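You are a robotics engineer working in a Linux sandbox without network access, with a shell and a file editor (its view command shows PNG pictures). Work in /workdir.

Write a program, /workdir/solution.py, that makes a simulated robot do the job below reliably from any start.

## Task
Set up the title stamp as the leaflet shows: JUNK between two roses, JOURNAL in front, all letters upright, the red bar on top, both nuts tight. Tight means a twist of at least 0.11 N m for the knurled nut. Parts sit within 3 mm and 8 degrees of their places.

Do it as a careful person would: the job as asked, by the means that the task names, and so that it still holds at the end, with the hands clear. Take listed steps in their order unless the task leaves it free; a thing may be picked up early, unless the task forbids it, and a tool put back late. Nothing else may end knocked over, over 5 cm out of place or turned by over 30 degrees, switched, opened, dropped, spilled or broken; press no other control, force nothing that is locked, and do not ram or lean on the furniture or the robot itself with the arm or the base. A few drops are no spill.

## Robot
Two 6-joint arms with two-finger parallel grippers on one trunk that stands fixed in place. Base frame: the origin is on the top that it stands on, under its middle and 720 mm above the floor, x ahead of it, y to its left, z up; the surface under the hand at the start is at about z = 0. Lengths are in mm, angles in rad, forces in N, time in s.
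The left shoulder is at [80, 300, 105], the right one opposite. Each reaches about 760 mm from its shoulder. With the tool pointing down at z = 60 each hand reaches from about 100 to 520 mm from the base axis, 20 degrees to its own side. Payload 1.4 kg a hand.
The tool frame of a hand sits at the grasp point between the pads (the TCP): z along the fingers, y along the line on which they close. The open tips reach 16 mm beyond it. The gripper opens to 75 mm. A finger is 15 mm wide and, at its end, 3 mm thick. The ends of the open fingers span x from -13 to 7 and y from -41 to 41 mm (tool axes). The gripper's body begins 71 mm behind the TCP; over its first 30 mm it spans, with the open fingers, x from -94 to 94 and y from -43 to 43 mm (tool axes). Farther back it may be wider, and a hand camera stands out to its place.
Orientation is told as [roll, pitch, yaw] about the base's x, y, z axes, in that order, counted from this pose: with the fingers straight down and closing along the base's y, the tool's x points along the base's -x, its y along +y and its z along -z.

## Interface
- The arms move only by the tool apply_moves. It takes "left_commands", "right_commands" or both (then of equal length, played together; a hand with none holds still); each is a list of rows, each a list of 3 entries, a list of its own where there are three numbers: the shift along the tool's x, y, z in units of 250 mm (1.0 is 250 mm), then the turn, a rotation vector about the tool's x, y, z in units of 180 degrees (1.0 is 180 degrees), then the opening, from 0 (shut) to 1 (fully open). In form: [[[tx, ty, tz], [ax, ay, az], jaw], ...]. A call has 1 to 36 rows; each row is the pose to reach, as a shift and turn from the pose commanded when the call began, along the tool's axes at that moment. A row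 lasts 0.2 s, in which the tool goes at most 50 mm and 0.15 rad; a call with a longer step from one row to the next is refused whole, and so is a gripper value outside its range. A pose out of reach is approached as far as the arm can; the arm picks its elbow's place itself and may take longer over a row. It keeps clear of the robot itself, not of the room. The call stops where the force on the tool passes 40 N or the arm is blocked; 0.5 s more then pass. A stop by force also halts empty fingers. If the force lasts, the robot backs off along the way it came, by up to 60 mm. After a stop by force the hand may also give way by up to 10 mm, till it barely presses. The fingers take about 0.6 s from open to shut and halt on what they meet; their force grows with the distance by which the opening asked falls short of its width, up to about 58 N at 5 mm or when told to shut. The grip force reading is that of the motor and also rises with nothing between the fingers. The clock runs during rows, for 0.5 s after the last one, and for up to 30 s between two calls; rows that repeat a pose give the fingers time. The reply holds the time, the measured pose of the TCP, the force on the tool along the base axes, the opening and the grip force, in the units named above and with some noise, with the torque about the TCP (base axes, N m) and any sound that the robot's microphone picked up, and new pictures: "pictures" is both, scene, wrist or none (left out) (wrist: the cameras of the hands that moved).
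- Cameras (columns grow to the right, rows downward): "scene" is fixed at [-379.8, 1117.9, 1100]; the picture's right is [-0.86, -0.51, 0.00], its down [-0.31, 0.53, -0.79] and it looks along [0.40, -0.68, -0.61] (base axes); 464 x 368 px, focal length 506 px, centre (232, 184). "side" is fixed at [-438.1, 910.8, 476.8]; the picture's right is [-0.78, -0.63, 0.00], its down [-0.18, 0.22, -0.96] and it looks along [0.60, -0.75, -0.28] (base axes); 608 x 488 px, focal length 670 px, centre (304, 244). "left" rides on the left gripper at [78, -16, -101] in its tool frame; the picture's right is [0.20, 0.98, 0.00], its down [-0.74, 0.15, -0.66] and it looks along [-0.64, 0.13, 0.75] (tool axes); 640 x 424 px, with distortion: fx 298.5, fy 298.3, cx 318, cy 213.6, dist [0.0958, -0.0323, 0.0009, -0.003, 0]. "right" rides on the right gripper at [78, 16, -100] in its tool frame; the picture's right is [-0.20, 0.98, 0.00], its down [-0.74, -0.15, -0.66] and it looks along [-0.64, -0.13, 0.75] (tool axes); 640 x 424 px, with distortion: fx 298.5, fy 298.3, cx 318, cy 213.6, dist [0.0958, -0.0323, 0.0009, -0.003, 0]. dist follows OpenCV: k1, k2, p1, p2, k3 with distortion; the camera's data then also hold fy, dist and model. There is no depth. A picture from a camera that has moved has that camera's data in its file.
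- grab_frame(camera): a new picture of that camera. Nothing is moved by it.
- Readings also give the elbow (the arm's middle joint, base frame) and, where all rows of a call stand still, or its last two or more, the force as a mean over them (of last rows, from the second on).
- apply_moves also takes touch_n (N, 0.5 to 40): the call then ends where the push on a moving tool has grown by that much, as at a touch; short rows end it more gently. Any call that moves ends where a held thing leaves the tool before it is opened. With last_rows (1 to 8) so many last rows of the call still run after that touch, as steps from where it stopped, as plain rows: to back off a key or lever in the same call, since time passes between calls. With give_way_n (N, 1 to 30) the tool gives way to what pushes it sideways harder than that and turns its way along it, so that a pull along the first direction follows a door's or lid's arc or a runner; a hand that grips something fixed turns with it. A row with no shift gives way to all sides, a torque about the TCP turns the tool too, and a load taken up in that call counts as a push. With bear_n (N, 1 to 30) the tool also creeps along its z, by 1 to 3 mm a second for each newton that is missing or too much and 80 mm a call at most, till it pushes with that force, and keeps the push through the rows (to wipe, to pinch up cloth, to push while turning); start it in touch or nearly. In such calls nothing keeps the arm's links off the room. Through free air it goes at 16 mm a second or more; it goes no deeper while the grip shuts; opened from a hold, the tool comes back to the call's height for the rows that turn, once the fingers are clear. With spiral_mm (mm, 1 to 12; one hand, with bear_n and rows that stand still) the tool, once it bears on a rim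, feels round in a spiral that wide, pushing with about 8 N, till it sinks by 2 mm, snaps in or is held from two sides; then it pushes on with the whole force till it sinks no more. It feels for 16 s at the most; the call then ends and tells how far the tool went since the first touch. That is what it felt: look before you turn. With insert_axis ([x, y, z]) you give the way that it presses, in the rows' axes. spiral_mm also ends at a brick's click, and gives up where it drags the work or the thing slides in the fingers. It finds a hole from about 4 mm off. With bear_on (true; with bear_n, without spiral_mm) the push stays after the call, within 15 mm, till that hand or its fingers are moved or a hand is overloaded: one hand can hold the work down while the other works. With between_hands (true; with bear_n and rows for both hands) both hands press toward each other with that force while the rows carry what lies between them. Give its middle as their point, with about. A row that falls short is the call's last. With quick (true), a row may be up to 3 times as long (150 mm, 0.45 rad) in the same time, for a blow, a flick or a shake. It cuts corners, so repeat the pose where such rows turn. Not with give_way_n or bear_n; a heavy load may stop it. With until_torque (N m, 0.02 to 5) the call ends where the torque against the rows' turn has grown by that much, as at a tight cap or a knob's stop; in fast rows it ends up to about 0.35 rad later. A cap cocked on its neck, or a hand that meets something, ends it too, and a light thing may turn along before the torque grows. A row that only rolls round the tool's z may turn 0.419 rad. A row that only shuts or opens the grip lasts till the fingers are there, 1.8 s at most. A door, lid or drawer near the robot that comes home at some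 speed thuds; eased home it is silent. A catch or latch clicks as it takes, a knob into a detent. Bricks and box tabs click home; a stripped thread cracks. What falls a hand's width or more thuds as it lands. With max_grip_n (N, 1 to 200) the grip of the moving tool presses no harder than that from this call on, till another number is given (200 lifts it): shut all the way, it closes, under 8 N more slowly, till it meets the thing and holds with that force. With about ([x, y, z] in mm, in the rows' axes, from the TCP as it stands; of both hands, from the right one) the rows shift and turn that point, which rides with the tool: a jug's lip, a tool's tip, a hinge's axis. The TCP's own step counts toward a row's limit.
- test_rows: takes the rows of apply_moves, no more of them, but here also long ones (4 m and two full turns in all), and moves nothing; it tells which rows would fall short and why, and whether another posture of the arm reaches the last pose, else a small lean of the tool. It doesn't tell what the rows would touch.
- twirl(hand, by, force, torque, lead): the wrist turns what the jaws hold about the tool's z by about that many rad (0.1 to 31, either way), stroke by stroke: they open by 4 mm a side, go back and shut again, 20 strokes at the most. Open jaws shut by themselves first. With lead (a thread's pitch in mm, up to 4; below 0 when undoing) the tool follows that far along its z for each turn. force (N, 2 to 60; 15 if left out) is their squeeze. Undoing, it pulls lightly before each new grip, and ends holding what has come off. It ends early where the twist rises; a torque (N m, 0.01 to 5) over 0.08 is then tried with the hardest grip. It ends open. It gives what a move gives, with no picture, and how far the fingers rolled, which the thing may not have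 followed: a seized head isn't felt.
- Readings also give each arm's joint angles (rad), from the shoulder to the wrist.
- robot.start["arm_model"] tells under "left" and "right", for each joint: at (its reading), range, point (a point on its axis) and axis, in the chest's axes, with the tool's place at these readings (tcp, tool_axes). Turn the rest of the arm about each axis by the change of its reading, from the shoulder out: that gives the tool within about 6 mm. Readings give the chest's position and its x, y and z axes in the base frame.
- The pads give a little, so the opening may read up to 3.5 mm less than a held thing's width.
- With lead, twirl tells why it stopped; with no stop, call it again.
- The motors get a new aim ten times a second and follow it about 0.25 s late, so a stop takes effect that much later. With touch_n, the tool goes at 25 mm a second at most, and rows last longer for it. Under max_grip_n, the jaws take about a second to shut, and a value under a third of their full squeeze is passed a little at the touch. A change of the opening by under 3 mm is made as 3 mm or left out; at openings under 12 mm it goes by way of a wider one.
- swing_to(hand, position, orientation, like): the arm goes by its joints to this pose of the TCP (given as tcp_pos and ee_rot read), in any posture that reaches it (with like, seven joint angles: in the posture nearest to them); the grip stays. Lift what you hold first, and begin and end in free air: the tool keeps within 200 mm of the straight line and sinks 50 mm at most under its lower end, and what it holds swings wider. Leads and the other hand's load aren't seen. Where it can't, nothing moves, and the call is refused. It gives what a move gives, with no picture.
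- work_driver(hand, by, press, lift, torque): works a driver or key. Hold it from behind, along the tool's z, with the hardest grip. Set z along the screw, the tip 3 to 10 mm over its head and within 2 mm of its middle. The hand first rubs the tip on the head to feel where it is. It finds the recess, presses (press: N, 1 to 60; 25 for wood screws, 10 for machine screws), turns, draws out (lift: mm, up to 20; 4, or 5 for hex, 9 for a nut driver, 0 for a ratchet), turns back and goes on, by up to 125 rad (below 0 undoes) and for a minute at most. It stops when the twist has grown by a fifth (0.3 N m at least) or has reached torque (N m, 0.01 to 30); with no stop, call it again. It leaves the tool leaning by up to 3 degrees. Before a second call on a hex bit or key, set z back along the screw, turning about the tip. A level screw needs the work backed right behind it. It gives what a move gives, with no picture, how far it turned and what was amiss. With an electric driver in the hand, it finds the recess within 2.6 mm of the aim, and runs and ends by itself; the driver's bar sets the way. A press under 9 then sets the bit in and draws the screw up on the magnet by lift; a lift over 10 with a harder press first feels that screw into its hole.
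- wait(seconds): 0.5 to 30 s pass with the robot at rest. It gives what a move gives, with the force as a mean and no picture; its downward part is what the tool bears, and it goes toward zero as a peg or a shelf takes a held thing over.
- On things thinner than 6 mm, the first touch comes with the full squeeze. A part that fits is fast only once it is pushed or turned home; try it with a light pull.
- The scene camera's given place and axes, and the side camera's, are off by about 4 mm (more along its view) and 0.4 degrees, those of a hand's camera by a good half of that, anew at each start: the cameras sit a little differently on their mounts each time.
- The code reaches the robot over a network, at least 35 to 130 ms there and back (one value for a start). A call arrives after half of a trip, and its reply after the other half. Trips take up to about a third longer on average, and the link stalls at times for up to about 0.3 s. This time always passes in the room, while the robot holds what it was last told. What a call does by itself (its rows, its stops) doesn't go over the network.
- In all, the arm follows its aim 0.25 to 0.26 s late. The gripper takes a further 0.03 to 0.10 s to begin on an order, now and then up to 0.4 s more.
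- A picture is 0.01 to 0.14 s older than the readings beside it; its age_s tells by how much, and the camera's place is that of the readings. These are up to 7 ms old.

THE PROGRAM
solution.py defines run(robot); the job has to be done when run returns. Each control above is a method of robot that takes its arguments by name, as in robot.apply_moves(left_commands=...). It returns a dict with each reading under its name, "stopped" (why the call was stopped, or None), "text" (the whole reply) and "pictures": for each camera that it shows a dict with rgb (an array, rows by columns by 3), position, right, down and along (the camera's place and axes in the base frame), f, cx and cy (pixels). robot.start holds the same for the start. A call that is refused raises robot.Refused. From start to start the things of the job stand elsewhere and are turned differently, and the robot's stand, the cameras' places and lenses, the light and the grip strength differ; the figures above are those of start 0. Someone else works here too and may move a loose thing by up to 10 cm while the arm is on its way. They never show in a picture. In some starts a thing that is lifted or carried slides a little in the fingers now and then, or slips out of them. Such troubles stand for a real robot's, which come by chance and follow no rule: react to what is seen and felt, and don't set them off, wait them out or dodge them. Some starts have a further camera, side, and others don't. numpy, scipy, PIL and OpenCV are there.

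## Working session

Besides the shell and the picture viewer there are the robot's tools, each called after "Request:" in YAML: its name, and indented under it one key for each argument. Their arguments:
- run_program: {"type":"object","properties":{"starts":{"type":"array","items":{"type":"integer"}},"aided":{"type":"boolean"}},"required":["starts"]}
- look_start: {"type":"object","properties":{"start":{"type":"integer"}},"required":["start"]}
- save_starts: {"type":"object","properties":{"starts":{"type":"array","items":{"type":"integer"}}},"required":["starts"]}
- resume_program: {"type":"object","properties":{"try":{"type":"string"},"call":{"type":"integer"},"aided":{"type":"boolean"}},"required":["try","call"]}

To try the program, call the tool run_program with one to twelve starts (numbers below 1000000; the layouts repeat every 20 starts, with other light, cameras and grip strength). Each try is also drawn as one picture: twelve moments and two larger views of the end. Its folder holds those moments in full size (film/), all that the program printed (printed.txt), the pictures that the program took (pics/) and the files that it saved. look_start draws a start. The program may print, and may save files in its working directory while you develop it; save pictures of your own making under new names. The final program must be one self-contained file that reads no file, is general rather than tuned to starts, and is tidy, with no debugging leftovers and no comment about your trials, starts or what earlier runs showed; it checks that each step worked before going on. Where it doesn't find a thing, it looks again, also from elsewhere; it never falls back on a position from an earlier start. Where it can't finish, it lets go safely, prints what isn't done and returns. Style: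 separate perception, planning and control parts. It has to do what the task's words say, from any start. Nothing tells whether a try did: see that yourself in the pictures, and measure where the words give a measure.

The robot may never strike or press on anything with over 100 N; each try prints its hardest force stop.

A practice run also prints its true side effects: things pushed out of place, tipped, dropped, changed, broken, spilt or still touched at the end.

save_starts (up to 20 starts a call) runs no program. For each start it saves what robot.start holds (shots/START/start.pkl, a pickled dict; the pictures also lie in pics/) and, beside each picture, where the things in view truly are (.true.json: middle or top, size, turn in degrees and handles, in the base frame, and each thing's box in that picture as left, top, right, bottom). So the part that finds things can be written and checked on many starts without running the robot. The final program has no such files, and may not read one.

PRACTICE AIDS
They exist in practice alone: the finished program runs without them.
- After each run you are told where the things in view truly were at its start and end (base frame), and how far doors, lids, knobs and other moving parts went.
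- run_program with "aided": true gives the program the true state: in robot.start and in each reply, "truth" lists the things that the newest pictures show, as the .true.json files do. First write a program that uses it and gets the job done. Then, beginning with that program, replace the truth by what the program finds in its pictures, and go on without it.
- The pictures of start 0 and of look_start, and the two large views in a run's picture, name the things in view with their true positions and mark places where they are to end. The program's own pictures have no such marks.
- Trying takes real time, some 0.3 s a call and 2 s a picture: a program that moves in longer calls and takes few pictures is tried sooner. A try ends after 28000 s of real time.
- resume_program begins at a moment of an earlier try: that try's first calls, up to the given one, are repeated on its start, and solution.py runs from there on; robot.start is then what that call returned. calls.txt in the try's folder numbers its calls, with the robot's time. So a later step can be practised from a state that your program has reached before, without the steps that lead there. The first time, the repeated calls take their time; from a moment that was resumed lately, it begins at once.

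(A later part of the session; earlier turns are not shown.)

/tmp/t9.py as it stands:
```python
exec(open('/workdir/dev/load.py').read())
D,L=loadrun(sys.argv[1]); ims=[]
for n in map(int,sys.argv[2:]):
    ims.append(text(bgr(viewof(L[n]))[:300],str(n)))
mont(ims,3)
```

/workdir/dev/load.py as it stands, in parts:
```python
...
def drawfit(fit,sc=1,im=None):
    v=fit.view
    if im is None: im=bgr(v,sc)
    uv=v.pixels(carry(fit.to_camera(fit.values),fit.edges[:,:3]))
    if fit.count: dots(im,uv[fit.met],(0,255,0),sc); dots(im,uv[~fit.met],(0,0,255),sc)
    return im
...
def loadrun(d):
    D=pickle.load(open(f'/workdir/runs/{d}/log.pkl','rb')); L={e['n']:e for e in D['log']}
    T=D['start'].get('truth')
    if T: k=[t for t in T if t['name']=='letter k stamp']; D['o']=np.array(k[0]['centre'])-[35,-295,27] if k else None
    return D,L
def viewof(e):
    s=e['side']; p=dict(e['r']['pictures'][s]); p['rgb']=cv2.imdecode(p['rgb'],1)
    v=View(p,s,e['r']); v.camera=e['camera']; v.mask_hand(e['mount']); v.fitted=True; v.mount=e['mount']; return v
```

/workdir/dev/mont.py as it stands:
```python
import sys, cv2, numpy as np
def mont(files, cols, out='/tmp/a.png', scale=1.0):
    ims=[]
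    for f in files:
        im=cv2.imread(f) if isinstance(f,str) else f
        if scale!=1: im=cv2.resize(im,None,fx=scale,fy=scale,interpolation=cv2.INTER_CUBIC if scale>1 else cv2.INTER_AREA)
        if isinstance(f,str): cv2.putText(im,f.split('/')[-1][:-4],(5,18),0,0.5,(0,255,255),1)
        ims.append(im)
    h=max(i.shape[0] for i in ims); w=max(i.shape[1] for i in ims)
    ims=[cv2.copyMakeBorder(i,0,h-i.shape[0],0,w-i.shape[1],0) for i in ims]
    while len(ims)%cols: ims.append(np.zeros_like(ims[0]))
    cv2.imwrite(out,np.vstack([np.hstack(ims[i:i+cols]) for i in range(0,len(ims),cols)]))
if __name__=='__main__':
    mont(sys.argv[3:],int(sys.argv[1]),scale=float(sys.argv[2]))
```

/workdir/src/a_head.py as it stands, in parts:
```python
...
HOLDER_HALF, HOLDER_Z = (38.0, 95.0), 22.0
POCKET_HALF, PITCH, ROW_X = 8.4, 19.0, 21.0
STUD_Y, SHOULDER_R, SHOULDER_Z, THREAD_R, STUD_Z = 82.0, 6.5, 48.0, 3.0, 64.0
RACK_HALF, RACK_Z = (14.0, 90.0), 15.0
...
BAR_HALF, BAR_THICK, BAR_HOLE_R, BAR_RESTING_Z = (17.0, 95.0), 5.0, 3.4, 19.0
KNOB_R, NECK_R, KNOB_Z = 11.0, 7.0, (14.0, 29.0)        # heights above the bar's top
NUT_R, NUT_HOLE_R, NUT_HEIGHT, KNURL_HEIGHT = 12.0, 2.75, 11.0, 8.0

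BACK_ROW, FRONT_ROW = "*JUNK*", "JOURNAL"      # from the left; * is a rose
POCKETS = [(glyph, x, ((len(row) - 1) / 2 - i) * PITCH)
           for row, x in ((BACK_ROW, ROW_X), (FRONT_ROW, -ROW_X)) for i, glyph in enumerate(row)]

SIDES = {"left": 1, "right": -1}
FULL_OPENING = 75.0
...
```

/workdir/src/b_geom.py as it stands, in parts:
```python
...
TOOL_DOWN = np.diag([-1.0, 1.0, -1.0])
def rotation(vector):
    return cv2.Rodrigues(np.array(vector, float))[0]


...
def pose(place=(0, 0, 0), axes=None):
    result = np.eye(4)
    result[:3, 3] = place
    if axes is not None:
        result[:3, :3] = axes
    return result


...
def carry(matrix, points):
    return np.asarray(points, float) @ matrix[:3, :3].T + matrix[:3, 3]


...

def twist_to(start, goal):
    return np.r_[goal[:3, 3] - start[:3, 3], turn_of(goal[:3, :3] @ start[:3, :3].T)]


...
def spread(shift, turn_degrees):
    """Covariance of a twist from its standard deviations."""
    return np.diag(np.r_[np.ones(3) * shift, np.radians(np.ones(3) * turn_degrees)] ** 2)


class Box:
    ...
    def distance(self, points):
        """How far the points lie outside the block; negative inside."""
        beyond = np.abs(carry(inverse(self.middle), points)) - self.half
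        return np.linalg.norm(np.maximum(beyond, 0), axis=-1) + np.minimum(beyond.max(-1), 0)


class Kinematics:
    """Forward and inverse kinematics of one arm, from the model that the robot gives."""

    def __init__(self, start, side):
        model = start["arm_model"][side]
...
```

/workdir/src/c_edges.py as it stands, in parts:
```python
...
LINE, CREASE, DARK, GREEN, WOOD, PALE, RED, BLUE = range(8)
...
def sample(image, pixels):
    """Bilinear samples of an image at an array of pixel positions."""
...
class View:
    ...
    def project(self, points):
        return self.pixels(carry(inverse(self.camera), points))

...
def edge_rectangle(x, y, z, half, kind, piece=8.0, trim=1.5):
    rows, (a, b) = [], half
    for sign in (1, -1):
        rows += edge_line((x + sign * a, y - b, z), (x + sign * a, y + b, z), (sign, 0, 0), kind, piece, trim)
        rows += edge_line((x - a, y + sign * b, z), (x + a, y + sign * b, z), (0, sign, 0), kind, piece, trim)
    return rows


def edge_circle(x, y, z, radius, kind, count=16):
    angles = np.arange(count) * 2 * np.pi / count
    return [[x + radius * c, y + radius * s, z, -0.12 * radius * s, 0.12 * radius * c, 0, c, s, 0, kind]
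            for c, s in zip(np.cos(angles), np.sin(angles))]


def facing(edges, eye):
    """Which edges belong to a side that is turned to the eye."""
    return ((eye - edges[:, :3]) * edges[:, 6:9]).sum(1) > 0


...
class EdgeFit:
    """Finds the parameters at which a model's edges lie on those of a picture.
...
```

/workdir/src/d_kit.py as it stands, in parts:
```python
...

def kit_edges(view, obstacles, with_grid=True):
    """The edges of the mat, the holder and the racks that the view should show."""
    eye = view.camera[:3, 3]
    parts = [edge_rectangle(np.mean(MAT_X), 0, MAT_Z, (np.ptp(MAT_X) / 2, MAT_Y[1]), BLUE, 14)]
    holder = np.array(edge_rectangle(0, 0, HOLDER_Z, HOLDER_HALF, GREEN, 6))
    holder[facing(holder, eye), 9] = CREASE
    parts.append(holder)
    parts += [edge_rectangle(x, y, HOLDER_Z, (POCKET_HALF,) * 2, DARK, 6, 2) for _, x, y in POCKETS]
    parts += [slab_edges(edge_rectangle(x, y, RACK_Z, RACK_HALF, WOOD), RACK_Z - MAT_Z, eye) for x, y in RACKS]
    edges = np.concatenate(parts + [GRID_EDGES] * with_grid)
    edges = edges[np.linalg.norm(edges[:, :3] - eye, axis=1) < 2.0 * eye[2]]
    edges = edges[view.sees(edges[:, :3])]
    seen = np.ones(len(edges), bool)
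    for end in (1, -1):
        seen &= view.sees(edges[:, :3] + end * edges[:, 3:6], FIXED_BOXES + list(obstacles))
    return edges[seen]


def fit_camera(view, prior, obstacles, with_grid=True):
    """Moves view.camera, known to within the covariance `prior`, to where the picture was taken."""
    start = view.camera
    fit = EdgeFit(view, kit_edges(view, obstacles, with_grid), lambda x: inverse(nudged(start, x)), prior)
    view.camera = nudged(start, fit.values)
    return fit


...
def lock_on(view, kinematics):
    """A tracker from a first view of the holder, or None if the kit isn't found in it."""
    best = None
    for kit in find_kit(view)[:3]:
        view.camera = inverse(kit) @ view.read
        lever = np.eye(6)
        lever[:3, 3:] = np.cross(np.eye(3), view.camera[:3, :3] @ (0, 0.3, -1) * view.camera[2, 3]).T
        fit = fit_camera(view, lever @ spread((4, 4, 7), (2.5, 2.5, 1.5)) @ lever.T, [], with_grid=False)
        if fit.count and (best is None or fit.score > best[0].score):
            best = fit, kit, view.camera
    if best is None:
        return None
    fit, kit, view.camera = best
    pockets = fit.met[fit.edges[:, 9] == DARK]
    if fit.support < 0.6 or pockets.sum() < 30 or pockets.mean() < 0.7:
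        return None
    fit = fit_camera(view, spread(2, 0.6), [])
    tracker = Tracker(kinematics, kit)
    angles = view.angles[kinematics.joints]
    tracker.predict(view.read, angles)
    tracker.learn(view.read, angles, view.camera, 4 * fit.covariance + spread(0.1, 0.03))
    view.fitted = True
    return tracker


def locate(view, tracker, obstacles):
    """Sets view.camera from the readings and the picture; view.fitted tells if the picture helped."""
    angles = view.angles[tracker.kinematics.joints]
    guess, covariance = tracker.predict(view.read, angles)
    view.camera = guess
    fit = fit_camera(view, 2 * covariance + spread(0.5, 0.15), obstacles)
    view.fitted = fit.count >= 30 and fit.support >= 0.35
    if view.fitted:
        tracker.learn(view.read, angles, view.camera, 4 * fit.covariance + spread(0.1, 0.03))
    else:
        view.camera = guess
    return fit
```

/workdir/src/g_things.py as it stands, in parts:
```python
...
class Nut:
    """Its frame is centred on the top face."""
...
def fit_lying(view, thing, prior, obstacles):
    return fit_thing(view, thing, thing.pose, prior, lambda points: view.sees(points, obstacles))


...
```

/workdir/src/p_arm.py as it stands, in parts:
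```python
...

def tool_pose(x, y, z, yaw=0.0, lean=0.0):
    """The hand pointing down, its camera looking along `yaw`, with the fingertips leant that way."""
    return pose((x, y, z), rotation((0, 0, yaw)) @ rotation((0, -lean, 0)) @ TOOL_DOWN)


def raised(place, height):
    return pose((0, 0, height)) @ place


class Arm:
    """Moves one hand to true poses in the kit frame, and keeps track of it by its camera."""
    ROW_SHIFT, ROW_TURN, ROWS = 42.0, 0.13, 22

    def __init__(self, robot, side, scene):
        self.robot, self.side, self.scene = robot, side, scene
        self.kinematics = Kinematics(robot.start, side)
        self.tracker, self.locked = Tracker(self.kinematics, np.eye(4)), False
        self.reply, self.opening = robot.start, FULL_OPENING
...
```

```bash
cd /workdir && sed -n '/^#88 /,/^#108/p' runs/011_start0/dbg.txt | cut -c1-260 | sed 's/, (array(\[ 105., -156.*//; s/array//g; s/ l apply//'; python3 /tmp/t9.py 011_start0 37 107 110 112 118 123
```

```text
#88 t=138     p=[ 0.93 81.87 73.58] yaw=-128.9 tilt=[-0.44 -0.63] lag=[-1.63  2.31 -1.28] F=[-0.2, -1.6, 1.4] Tz=0.03 w=22.9  
#89 t=139     p=[ 1.03 81.97 73.1 ] yaw=-128.9 tilt=[-0.32 -0.63] lag=[-1.53  2.41 -1.78] F=[1.4, -1.7, 0.0] Tz=0.01 w=33.9  
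#90 t=141     p=[ 0.77 81.65 73.97] yaw=47.1 tilt=[ 0.05 -0.07] lag=[-2.03  1.21 -1.38] F=[1.5, -0.8, 0.1] Tz=-0.01 w=33.9  
#91 t=142 PIC p=[ 0.14 82.17 74.34] yaw=47.1 tilt=[0.14 0.01] lag=[-2.03  1.41 -1.38] F=[2.2, -1.5, -0.2] Tz=-0.01 w=33.9  
   seen 0.5818181818181818 32 [-0.82 81.34 66.48]
    nut [(([ 0., 82., 60.]), -2.0, [55.0, 66.0])] bar [(([-1.,  0., 65.]), -90.0)] wall 103 [-0.02, 0.04, -0.01] 0.0
#92 t=143     p=[ 1.38 80.78 73.7 ] yaw=47.8 tilt=[-0.28 -0.06] lag=[-1.1   0.68 -1.08] F=[-1.1, 0.7, 0.0] Tz=-0.04 w=33.9  
#93 t=145     p=[-0.01 81.26 73.37] yaw=47.7 tilt=[ 0.06 -0.06] lag=[-2.5   1.18 -1.38] F=[-1.8, 1.2, 0.3] Tz=0.02 w=23.1  
#94 t=147     p=[ 0.93 81.73 73.22] yaw=-128.6 tilt=[ 0.19 -0.24] lag=[-1.3   2.48 -1.08] F=[3.1, -2.1, 0.6] Tz=0.04 w=23.1  
#95 t=148     p=[ 0.95 81.42 73.22] yaw=-128.7 tilt=[ 0.07 -0.47] lag=[-1.3   2.18 -1.08] F=[-1.5, 1.0, 0.1] Tz=0.0 w=34.1  
#96 t=150     p=[ 0.48 80.98 73.88] yaw=47.7 tilt=[-0.17 -0.06] lag=[-2.    0.88 -0.88] F=[1.7, -1.8, -0.1] Tz=-0.06 w=34.1  
#97 t=151 PIC p=[-0.11 81.32 73.91] yaw=47.7 tilt=[-0.18  0.05] lag=[-2.2   0.88 -0.88] F=[1.4, -1.8, 1.2] Tz=-0.02 w=34.1  
   seen 0.6181818181818182 34 [-0.86 81.13 66.12]
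    nut [(([ 0., 82., 60.]), -179.0, [54.0, 65.0])] bar [(([-1.,  0., 65.]), -90.0)] wall 113 [0.04, 0.0, -0.02] 0.1
#98 t=152     p=[ 0.29 81.32 73.84] yaw=47.8 tilt=[-0.18  0.05] lag=[-1.99  0.6  -0.17] F=[-0.5, 0.0, 0.2] Tz=0.02 w=34.1  
#99 t=153     p=[ 0.28 81.91 73.74] yaw=47.6 tilt=[-0.06 -0.13] lag=[-1.99  1.2  -0.27] F=[-0.9, -1.3, 0.4] Tz=-0.05 w=23.2  
#100 t=156     p=[ 0.8  81.68 73.14] yaw=-128.9 tilt=[-0.32 -0.35] lag=[-1.29  1.8  -0.37] F=[1.5, -1.3, 3.4] Tz=0.01 w=23.2  
#101 t=157     p=[-0.29 82.27 71.89] yaw=-129.0 tilt=[-0.14 -0.35] lag=[-2.39  2.4  -1.67] F=[1.6, -1.4, 0.7] Tz=0.02 w=34.2  
#102 t=159     p=[ 0.49 81.6  72.42] yaw=47.2 tilt=[ 0.06 -0.19] lag=[-1.79  0.9  -1.57] F=[2.9, -1.2, 0.7] Tz=-0.06 w=34.2  
#103 t=160 PIC p=[-0.06 82.12 72.5 ] yaw=47.2 tilt=[-0.   -0.14] lag=[-1.89  1.   -1.57] F=[2.1, -1.6, 0.2] Tz=0.0 w=34.2  
   seen 0.6 33 [-0.9  80.97 65.91]
    nut [(([ 0., 82., 59.]), 4.0, [54.0, 65.0])] bar [(([ 0.,  0., 65.]), -90.0)] wall 123 [-0.03, 0.01, 0.0] 0.1
#104 t=161     p=[ 0.33 81.51 72.22] yaw=47.3 tilt=[ 0.03 -0.17] lag=[-2.05  0.93 -1.73] F=[0.5, -0.7, 0.8] Tz=-0.02 w=34.2  
#105 t=162     p=[ 0.43 81.61 72.82] yaw=47.6 tilt=[ 0.09 -0.22] lag=[-1.95  1.03 -1.13] F=[1.2, -1.1, 0.9] Tz=-0.06 w=23.2  
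#106 t=165     p=[ 0.29 81.1  72.38] yaw=-126.6 tilt=[-0.12 -0.71] lag=[-1.95  1.33 -1.13] F=[-1.2, 2.1, -0.4] Tz=0.02 w=22.2 stopped in row 8 (left hand): the torque grew by the amount asked; the commanded pose is now the measured one {'stopped in row
#107 t=166 PIC p=[-1.   80.53 72.69] yaw=-126.9 tilt=[-0.02 -0.47] lag=[ 0.  -0.1  0. ] F=[0.1, 1.6, -0.2] Tz=0.0 w=22.2  
    nut [(([ 0., 82., 59.]), -145.0, [53.0, 64.0])] bar [(([ 0.,  0., 65.]), -90.0)] wall 133 [0.01, -0.06, 0.0] 9.7
#108 t=167     p=[ 0.03 81.27 72.53] yaw=-126.9 tilt=[-0.07 -0.61] lag=[0.1 0.  0. ] F=[-1.1, 0.0, 0.3] Tz=0.0 w=34.2  
```

```bash
cd /workdir && cat > /tmp/t14.py <<'E'
exec(open('/workdir/dev/load.py').read())
D,L=loadrun('008_start0')
k=Kinematics(D['start'],'left'); print(k.limits, k.rest, k.points, k.axes)
ims=[]
for n,z in ((4,14),(14,14),(34,14),(9,14)):
    v=viewof(L[n]); c=0.33
    xs=np.arange(150,-80,-c); ys=np.arange(130,-130,-c)
    P=np.stack(np.broadcast_arrays(xs[:,None],ys,float(z)),-1)
    im=(sample(v.image,v.project(P))[...,::-1]*255).astype(np.uint8).copy()
    for x in range(-60,150,20): cv2.putText(im,str(x),(0,int((150-x)/c)+4),0,.35,(0,255,255)); cv2.line(im,(25,int((150-x)/c)),(35,int((150-x)/c)),(0,255,255))
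    for y in range(-120,130,20): cv2.putText(im,str(y),(int((130-y)/c)-10,10),0,.35,(0,255,255)); cv2.line(im,(int((130-y)/c),12),(int((130-y)/c),22),(0,255,255))
    ims.append(im)
mont(ims,2)
E
python3 /tmp/t14.py
```

```text
[[-2.58  3.02]
 [-1.54  2.06]
 [ 0.03  3.05]
 [-1.54  1.54]
 [ 0.03  3.11]
 [-2.06  2.06]] [0.   0.44 1.23 1.47 1.57 0.01] [[ 59.9 299.9  64.1]
 [ 79.9 299.8 105. ]
 [191.7 299.2 344.2]
 [441.5 298.  379.2]
 [481.  297.8 305.2]
 [441.5 297.9 269.9]] [[ 0.  0. -1.]
 [ 0.  1.  0.]
 [ 0.  1.  0.]
 [ 0.  1.  0.]
 [ 1. -0.  0.]
 [-0.  0.  1.]]
```

View /tmp/a.png

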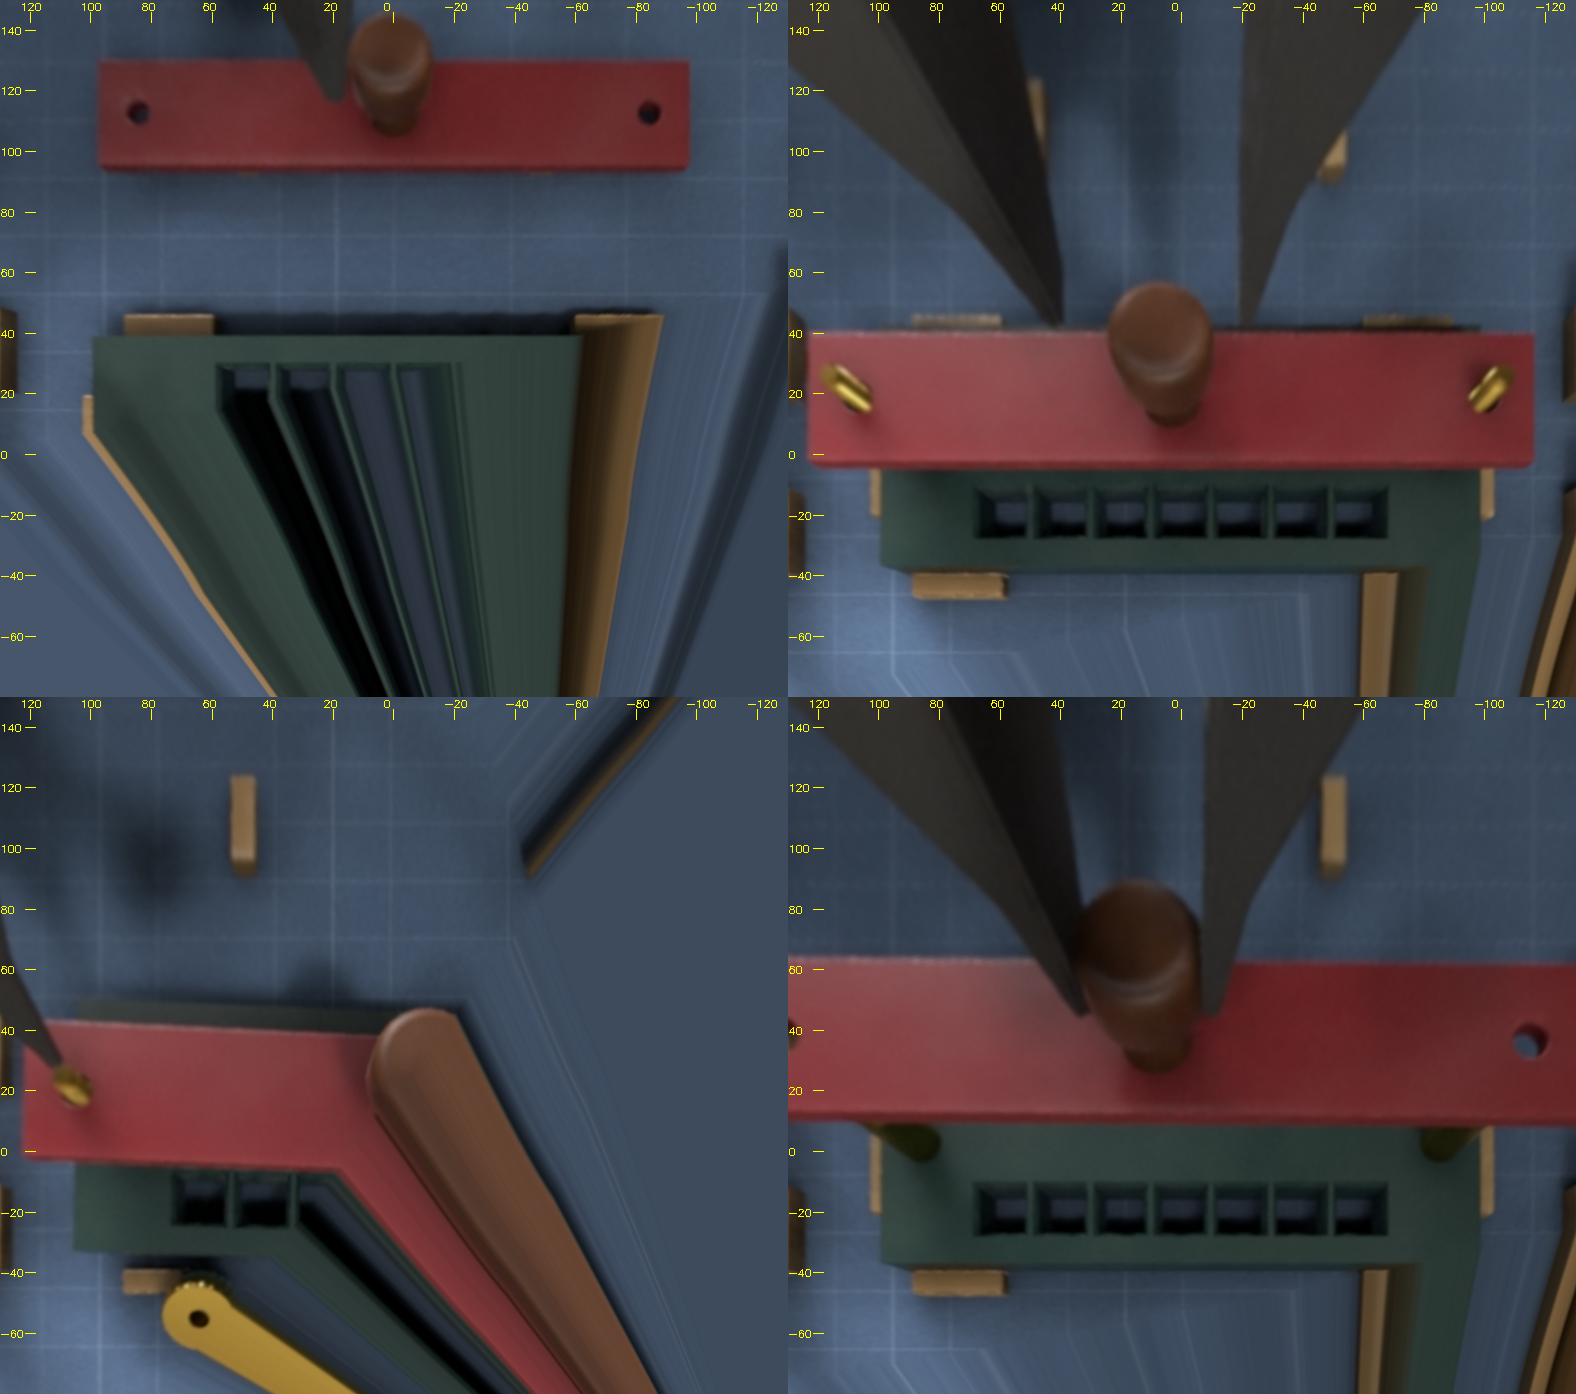

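```bash
cd /workdir && cp -r src /tmp/src_bak1 && python3 - <<'E'
import re
def sub(path, old, new, n=1):
    s=open(path).read(); assert s.count(old)>=1, (path, old); open(path,'w').write(s.replace(old,new) if n==0 else s.replace(old,new,n))

sub('src/a_head.py','THREAD_R, STUD_Z = 82.0, 6.5, 48.0, 3.0, 64.0','THREAD_R, STUD_Z = 82.0, 6.5, 48.0, 3.0, 64.5')
sub('src/a_head.py','''KNURL_HEIGHT = 12.0, 2.75, 11.0, 8.0
''','''KNURL_HEIGHT = 12.0, 2.75, 11.0, 8.0
PILOT, LEAD = 5.0, 1.0      # how far a nut slides onto its stud before the thread takes; the thread's pitch
BAR_SEATED_Z = SHOULDER_Z + BAR_THICK
# The cleats round the holder and the bar's stands: middle, half sizes and top.
BLOCKS = ([(x, y, (4, 15), 17) for x in (43, -43) for y in (73, -73)] + [(0, y, (20, 4), 17) for y in (100, -100)]
          + [(110, y, (14, 4), 14) for y in (50, -50)])
''')
sub('src/b_geom.py','''        return np.linalg.norm(np.maximum(beyond, 0), axis=-1) + np.minimum(beyond.max(-1), 0)
''','''        return np.linalg.norm(np.maximum(beyond, 0), axis=-1) + np.minimum(beyond.max(-1), 0)

    def points(self, spacing=6.0):
        """A grid of points that fills the block."""
        steps = [np.linspace(-half, half, int(2 * half / spacing) + 2) for half in self.half]
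        return carry(self.middle, list(itertools.product(*steps)))
''')
sub('src/b_geom.py','''def twist_to(''','''def raised(matrix, height):
    return pose((0, 0, height)) @ matrix


def tool_pose(x, y, z, yaw=0.0, lean=0.0):
    """The hand pointing down, its camera looking along `yaw`, with the fingertips leant that way."""
    return pose((x, y, z), rotation((0, 0, yaw)) @ rotation((0, -lean, 0)) @ TOOL_DOWN)


def twist_to(''')
s=open('src/p_arm.py').read()
s=s[:s.index('def tool_pose')]+s[s.index('class Arm:'):]
open('src/p_arm.py','w').write(s)

# holder as a thing of its own
sub('src/c_edges.py','''def facing(edges''','''def moved_edges(edges, place):
    axes = place[:3, :3].T
    return np.c_[carry(place, edges[:, :3]), edges[:, 3:6] @ axes, edges[:, 6:9] @ axes, edges[:, 9]]


def facing(edges''')
sub('src/d_kit.py','''def kit_edges(view, obstacles, with_grid=True):''','''class Holder:
    """It has a little play between its cleats."""

    def __init__(self):
        self.pose = np.eye(4)

    @staticmethod
    def edges(eye):
        outline = np.array(edge_rectangle(0, 0, HOLDER_Z, HOLDER_HALF, GREEN, 6))
        outline[facing(outline, eye), 9] = CREASE
        pockets = [edge_rectangle(x, y, HOLDER_Z, (POCKET_HALF,) * 2, DARK, 6, 2) for _, x, y in POCKETS]
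        return np.concatenate([outline] + pockets)


def kit_edges(view, holder, obstacles, with_grid=True):''')
sub('src/d_kit.py','''    holder = np.array(edge_rectangle(0, 0, HOLDER_Z, HOLDER_HALF, GREEN, 6))
    holder[facing(holder, eye), 9] = CREASE
    parts.append(holder)
    parts += [edge_rectangle(x, y, HOLDER_Z, (POCKET_HALF,) * 2, DARK, 6, 2) for _, x, y in POCKETS]
''','''    parts.append(moved_edges(holder.edges(eye), holder.pose))
''')
sub('src/d_kit.py','def fit_camera(view, prior, obstacles, with_grid=True):','def fit_camera(view, prior, holder, obstacles, with_grid=True):')
sub('src/d_kit.py','EdgeFit(view, kit_edges(view, obstacles, with_grid)','EdgeFit(view, kit_edges(view, holder, obstacles, with_grid)')
sub('src/d_kit.py','@ lever.T, [], with_grid=False)','@ lever.T, Holder(), [], with_grid=False)')
sub('src/d_kit.py','spread(2, 0.6), [])','spread(2, 0.6), Holder(), [])')
sub('src/d_kit.py','def locate(view, tracker, obstacles):','def locate(view, tracker, holder, obstacles):')
sub('src/d_kit.py','spread(0.5, 0.15), obstacles)','spread(0.5, 0.15), holder, obstacles)')
E
cat > /tmp/t15.py <<'E'
exec(open('/workdir/dev/load.py').read())
D,L=loadrun('011_start0')
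# nut radius calibration: nut on the stud, z known from the turn count
top=70.3
for r in (11.7,11.8,11.9,12.0):
    def edges(eye,r=r):
        t = np.array(edge_circle(0, 0, 0, r, CREASE, 32)); foot = np.array(edge_circle(0, 0, -KNURL_HEIGHT, r, CREASE, 20))
        return np.concatenate([t, edge_circle(0, 0, 0, NUT_HOLE_R, DARK, 14), foot[facing(foot, eye)]])
    out=[]
    for k,n in enumerate(list(range(37,104,6))+[110]):
        v=viewof(L[n]); nut=Nut(pose((0,82,top-0.49*k))); nut.edges=edges
        f=fit_lying(v,nut,spread(1,.1),[]); out.append(np.r_[f.pose[:3,3]-nut.pose[:3,3],f.support])
    print(r,np.mean(out,0),np.std(out,0))
ims=[]
for n in (37,73,110):
    v=viewof(L[n]); nut=Nut(pose((0,82,{37:70.3,73:67.3,110:64}[n]))); f=fit_lying(v,nut,spread(1,.1),[])
    ims.append(drawfit(f,5)[650:1250,1300:1900])
mont(ims,3)
E
python3 /tmp/t15.py
```

```text
11.7 [-0.71 -1.18  1.1   0.66] [0.82 0.22 1.09 0.08]
11.8 [-0.47 -0.84  0.49  0.66] [0.84 0.21 1.05 0.07]
11.9 [-0.53 -0.35  0.2   0.67] [0.15 0.37 0.26 0.04]
12.0 [-0.29 -0.02 -0.4   0.67] [0.1  0.23 0.25 0.05]
```

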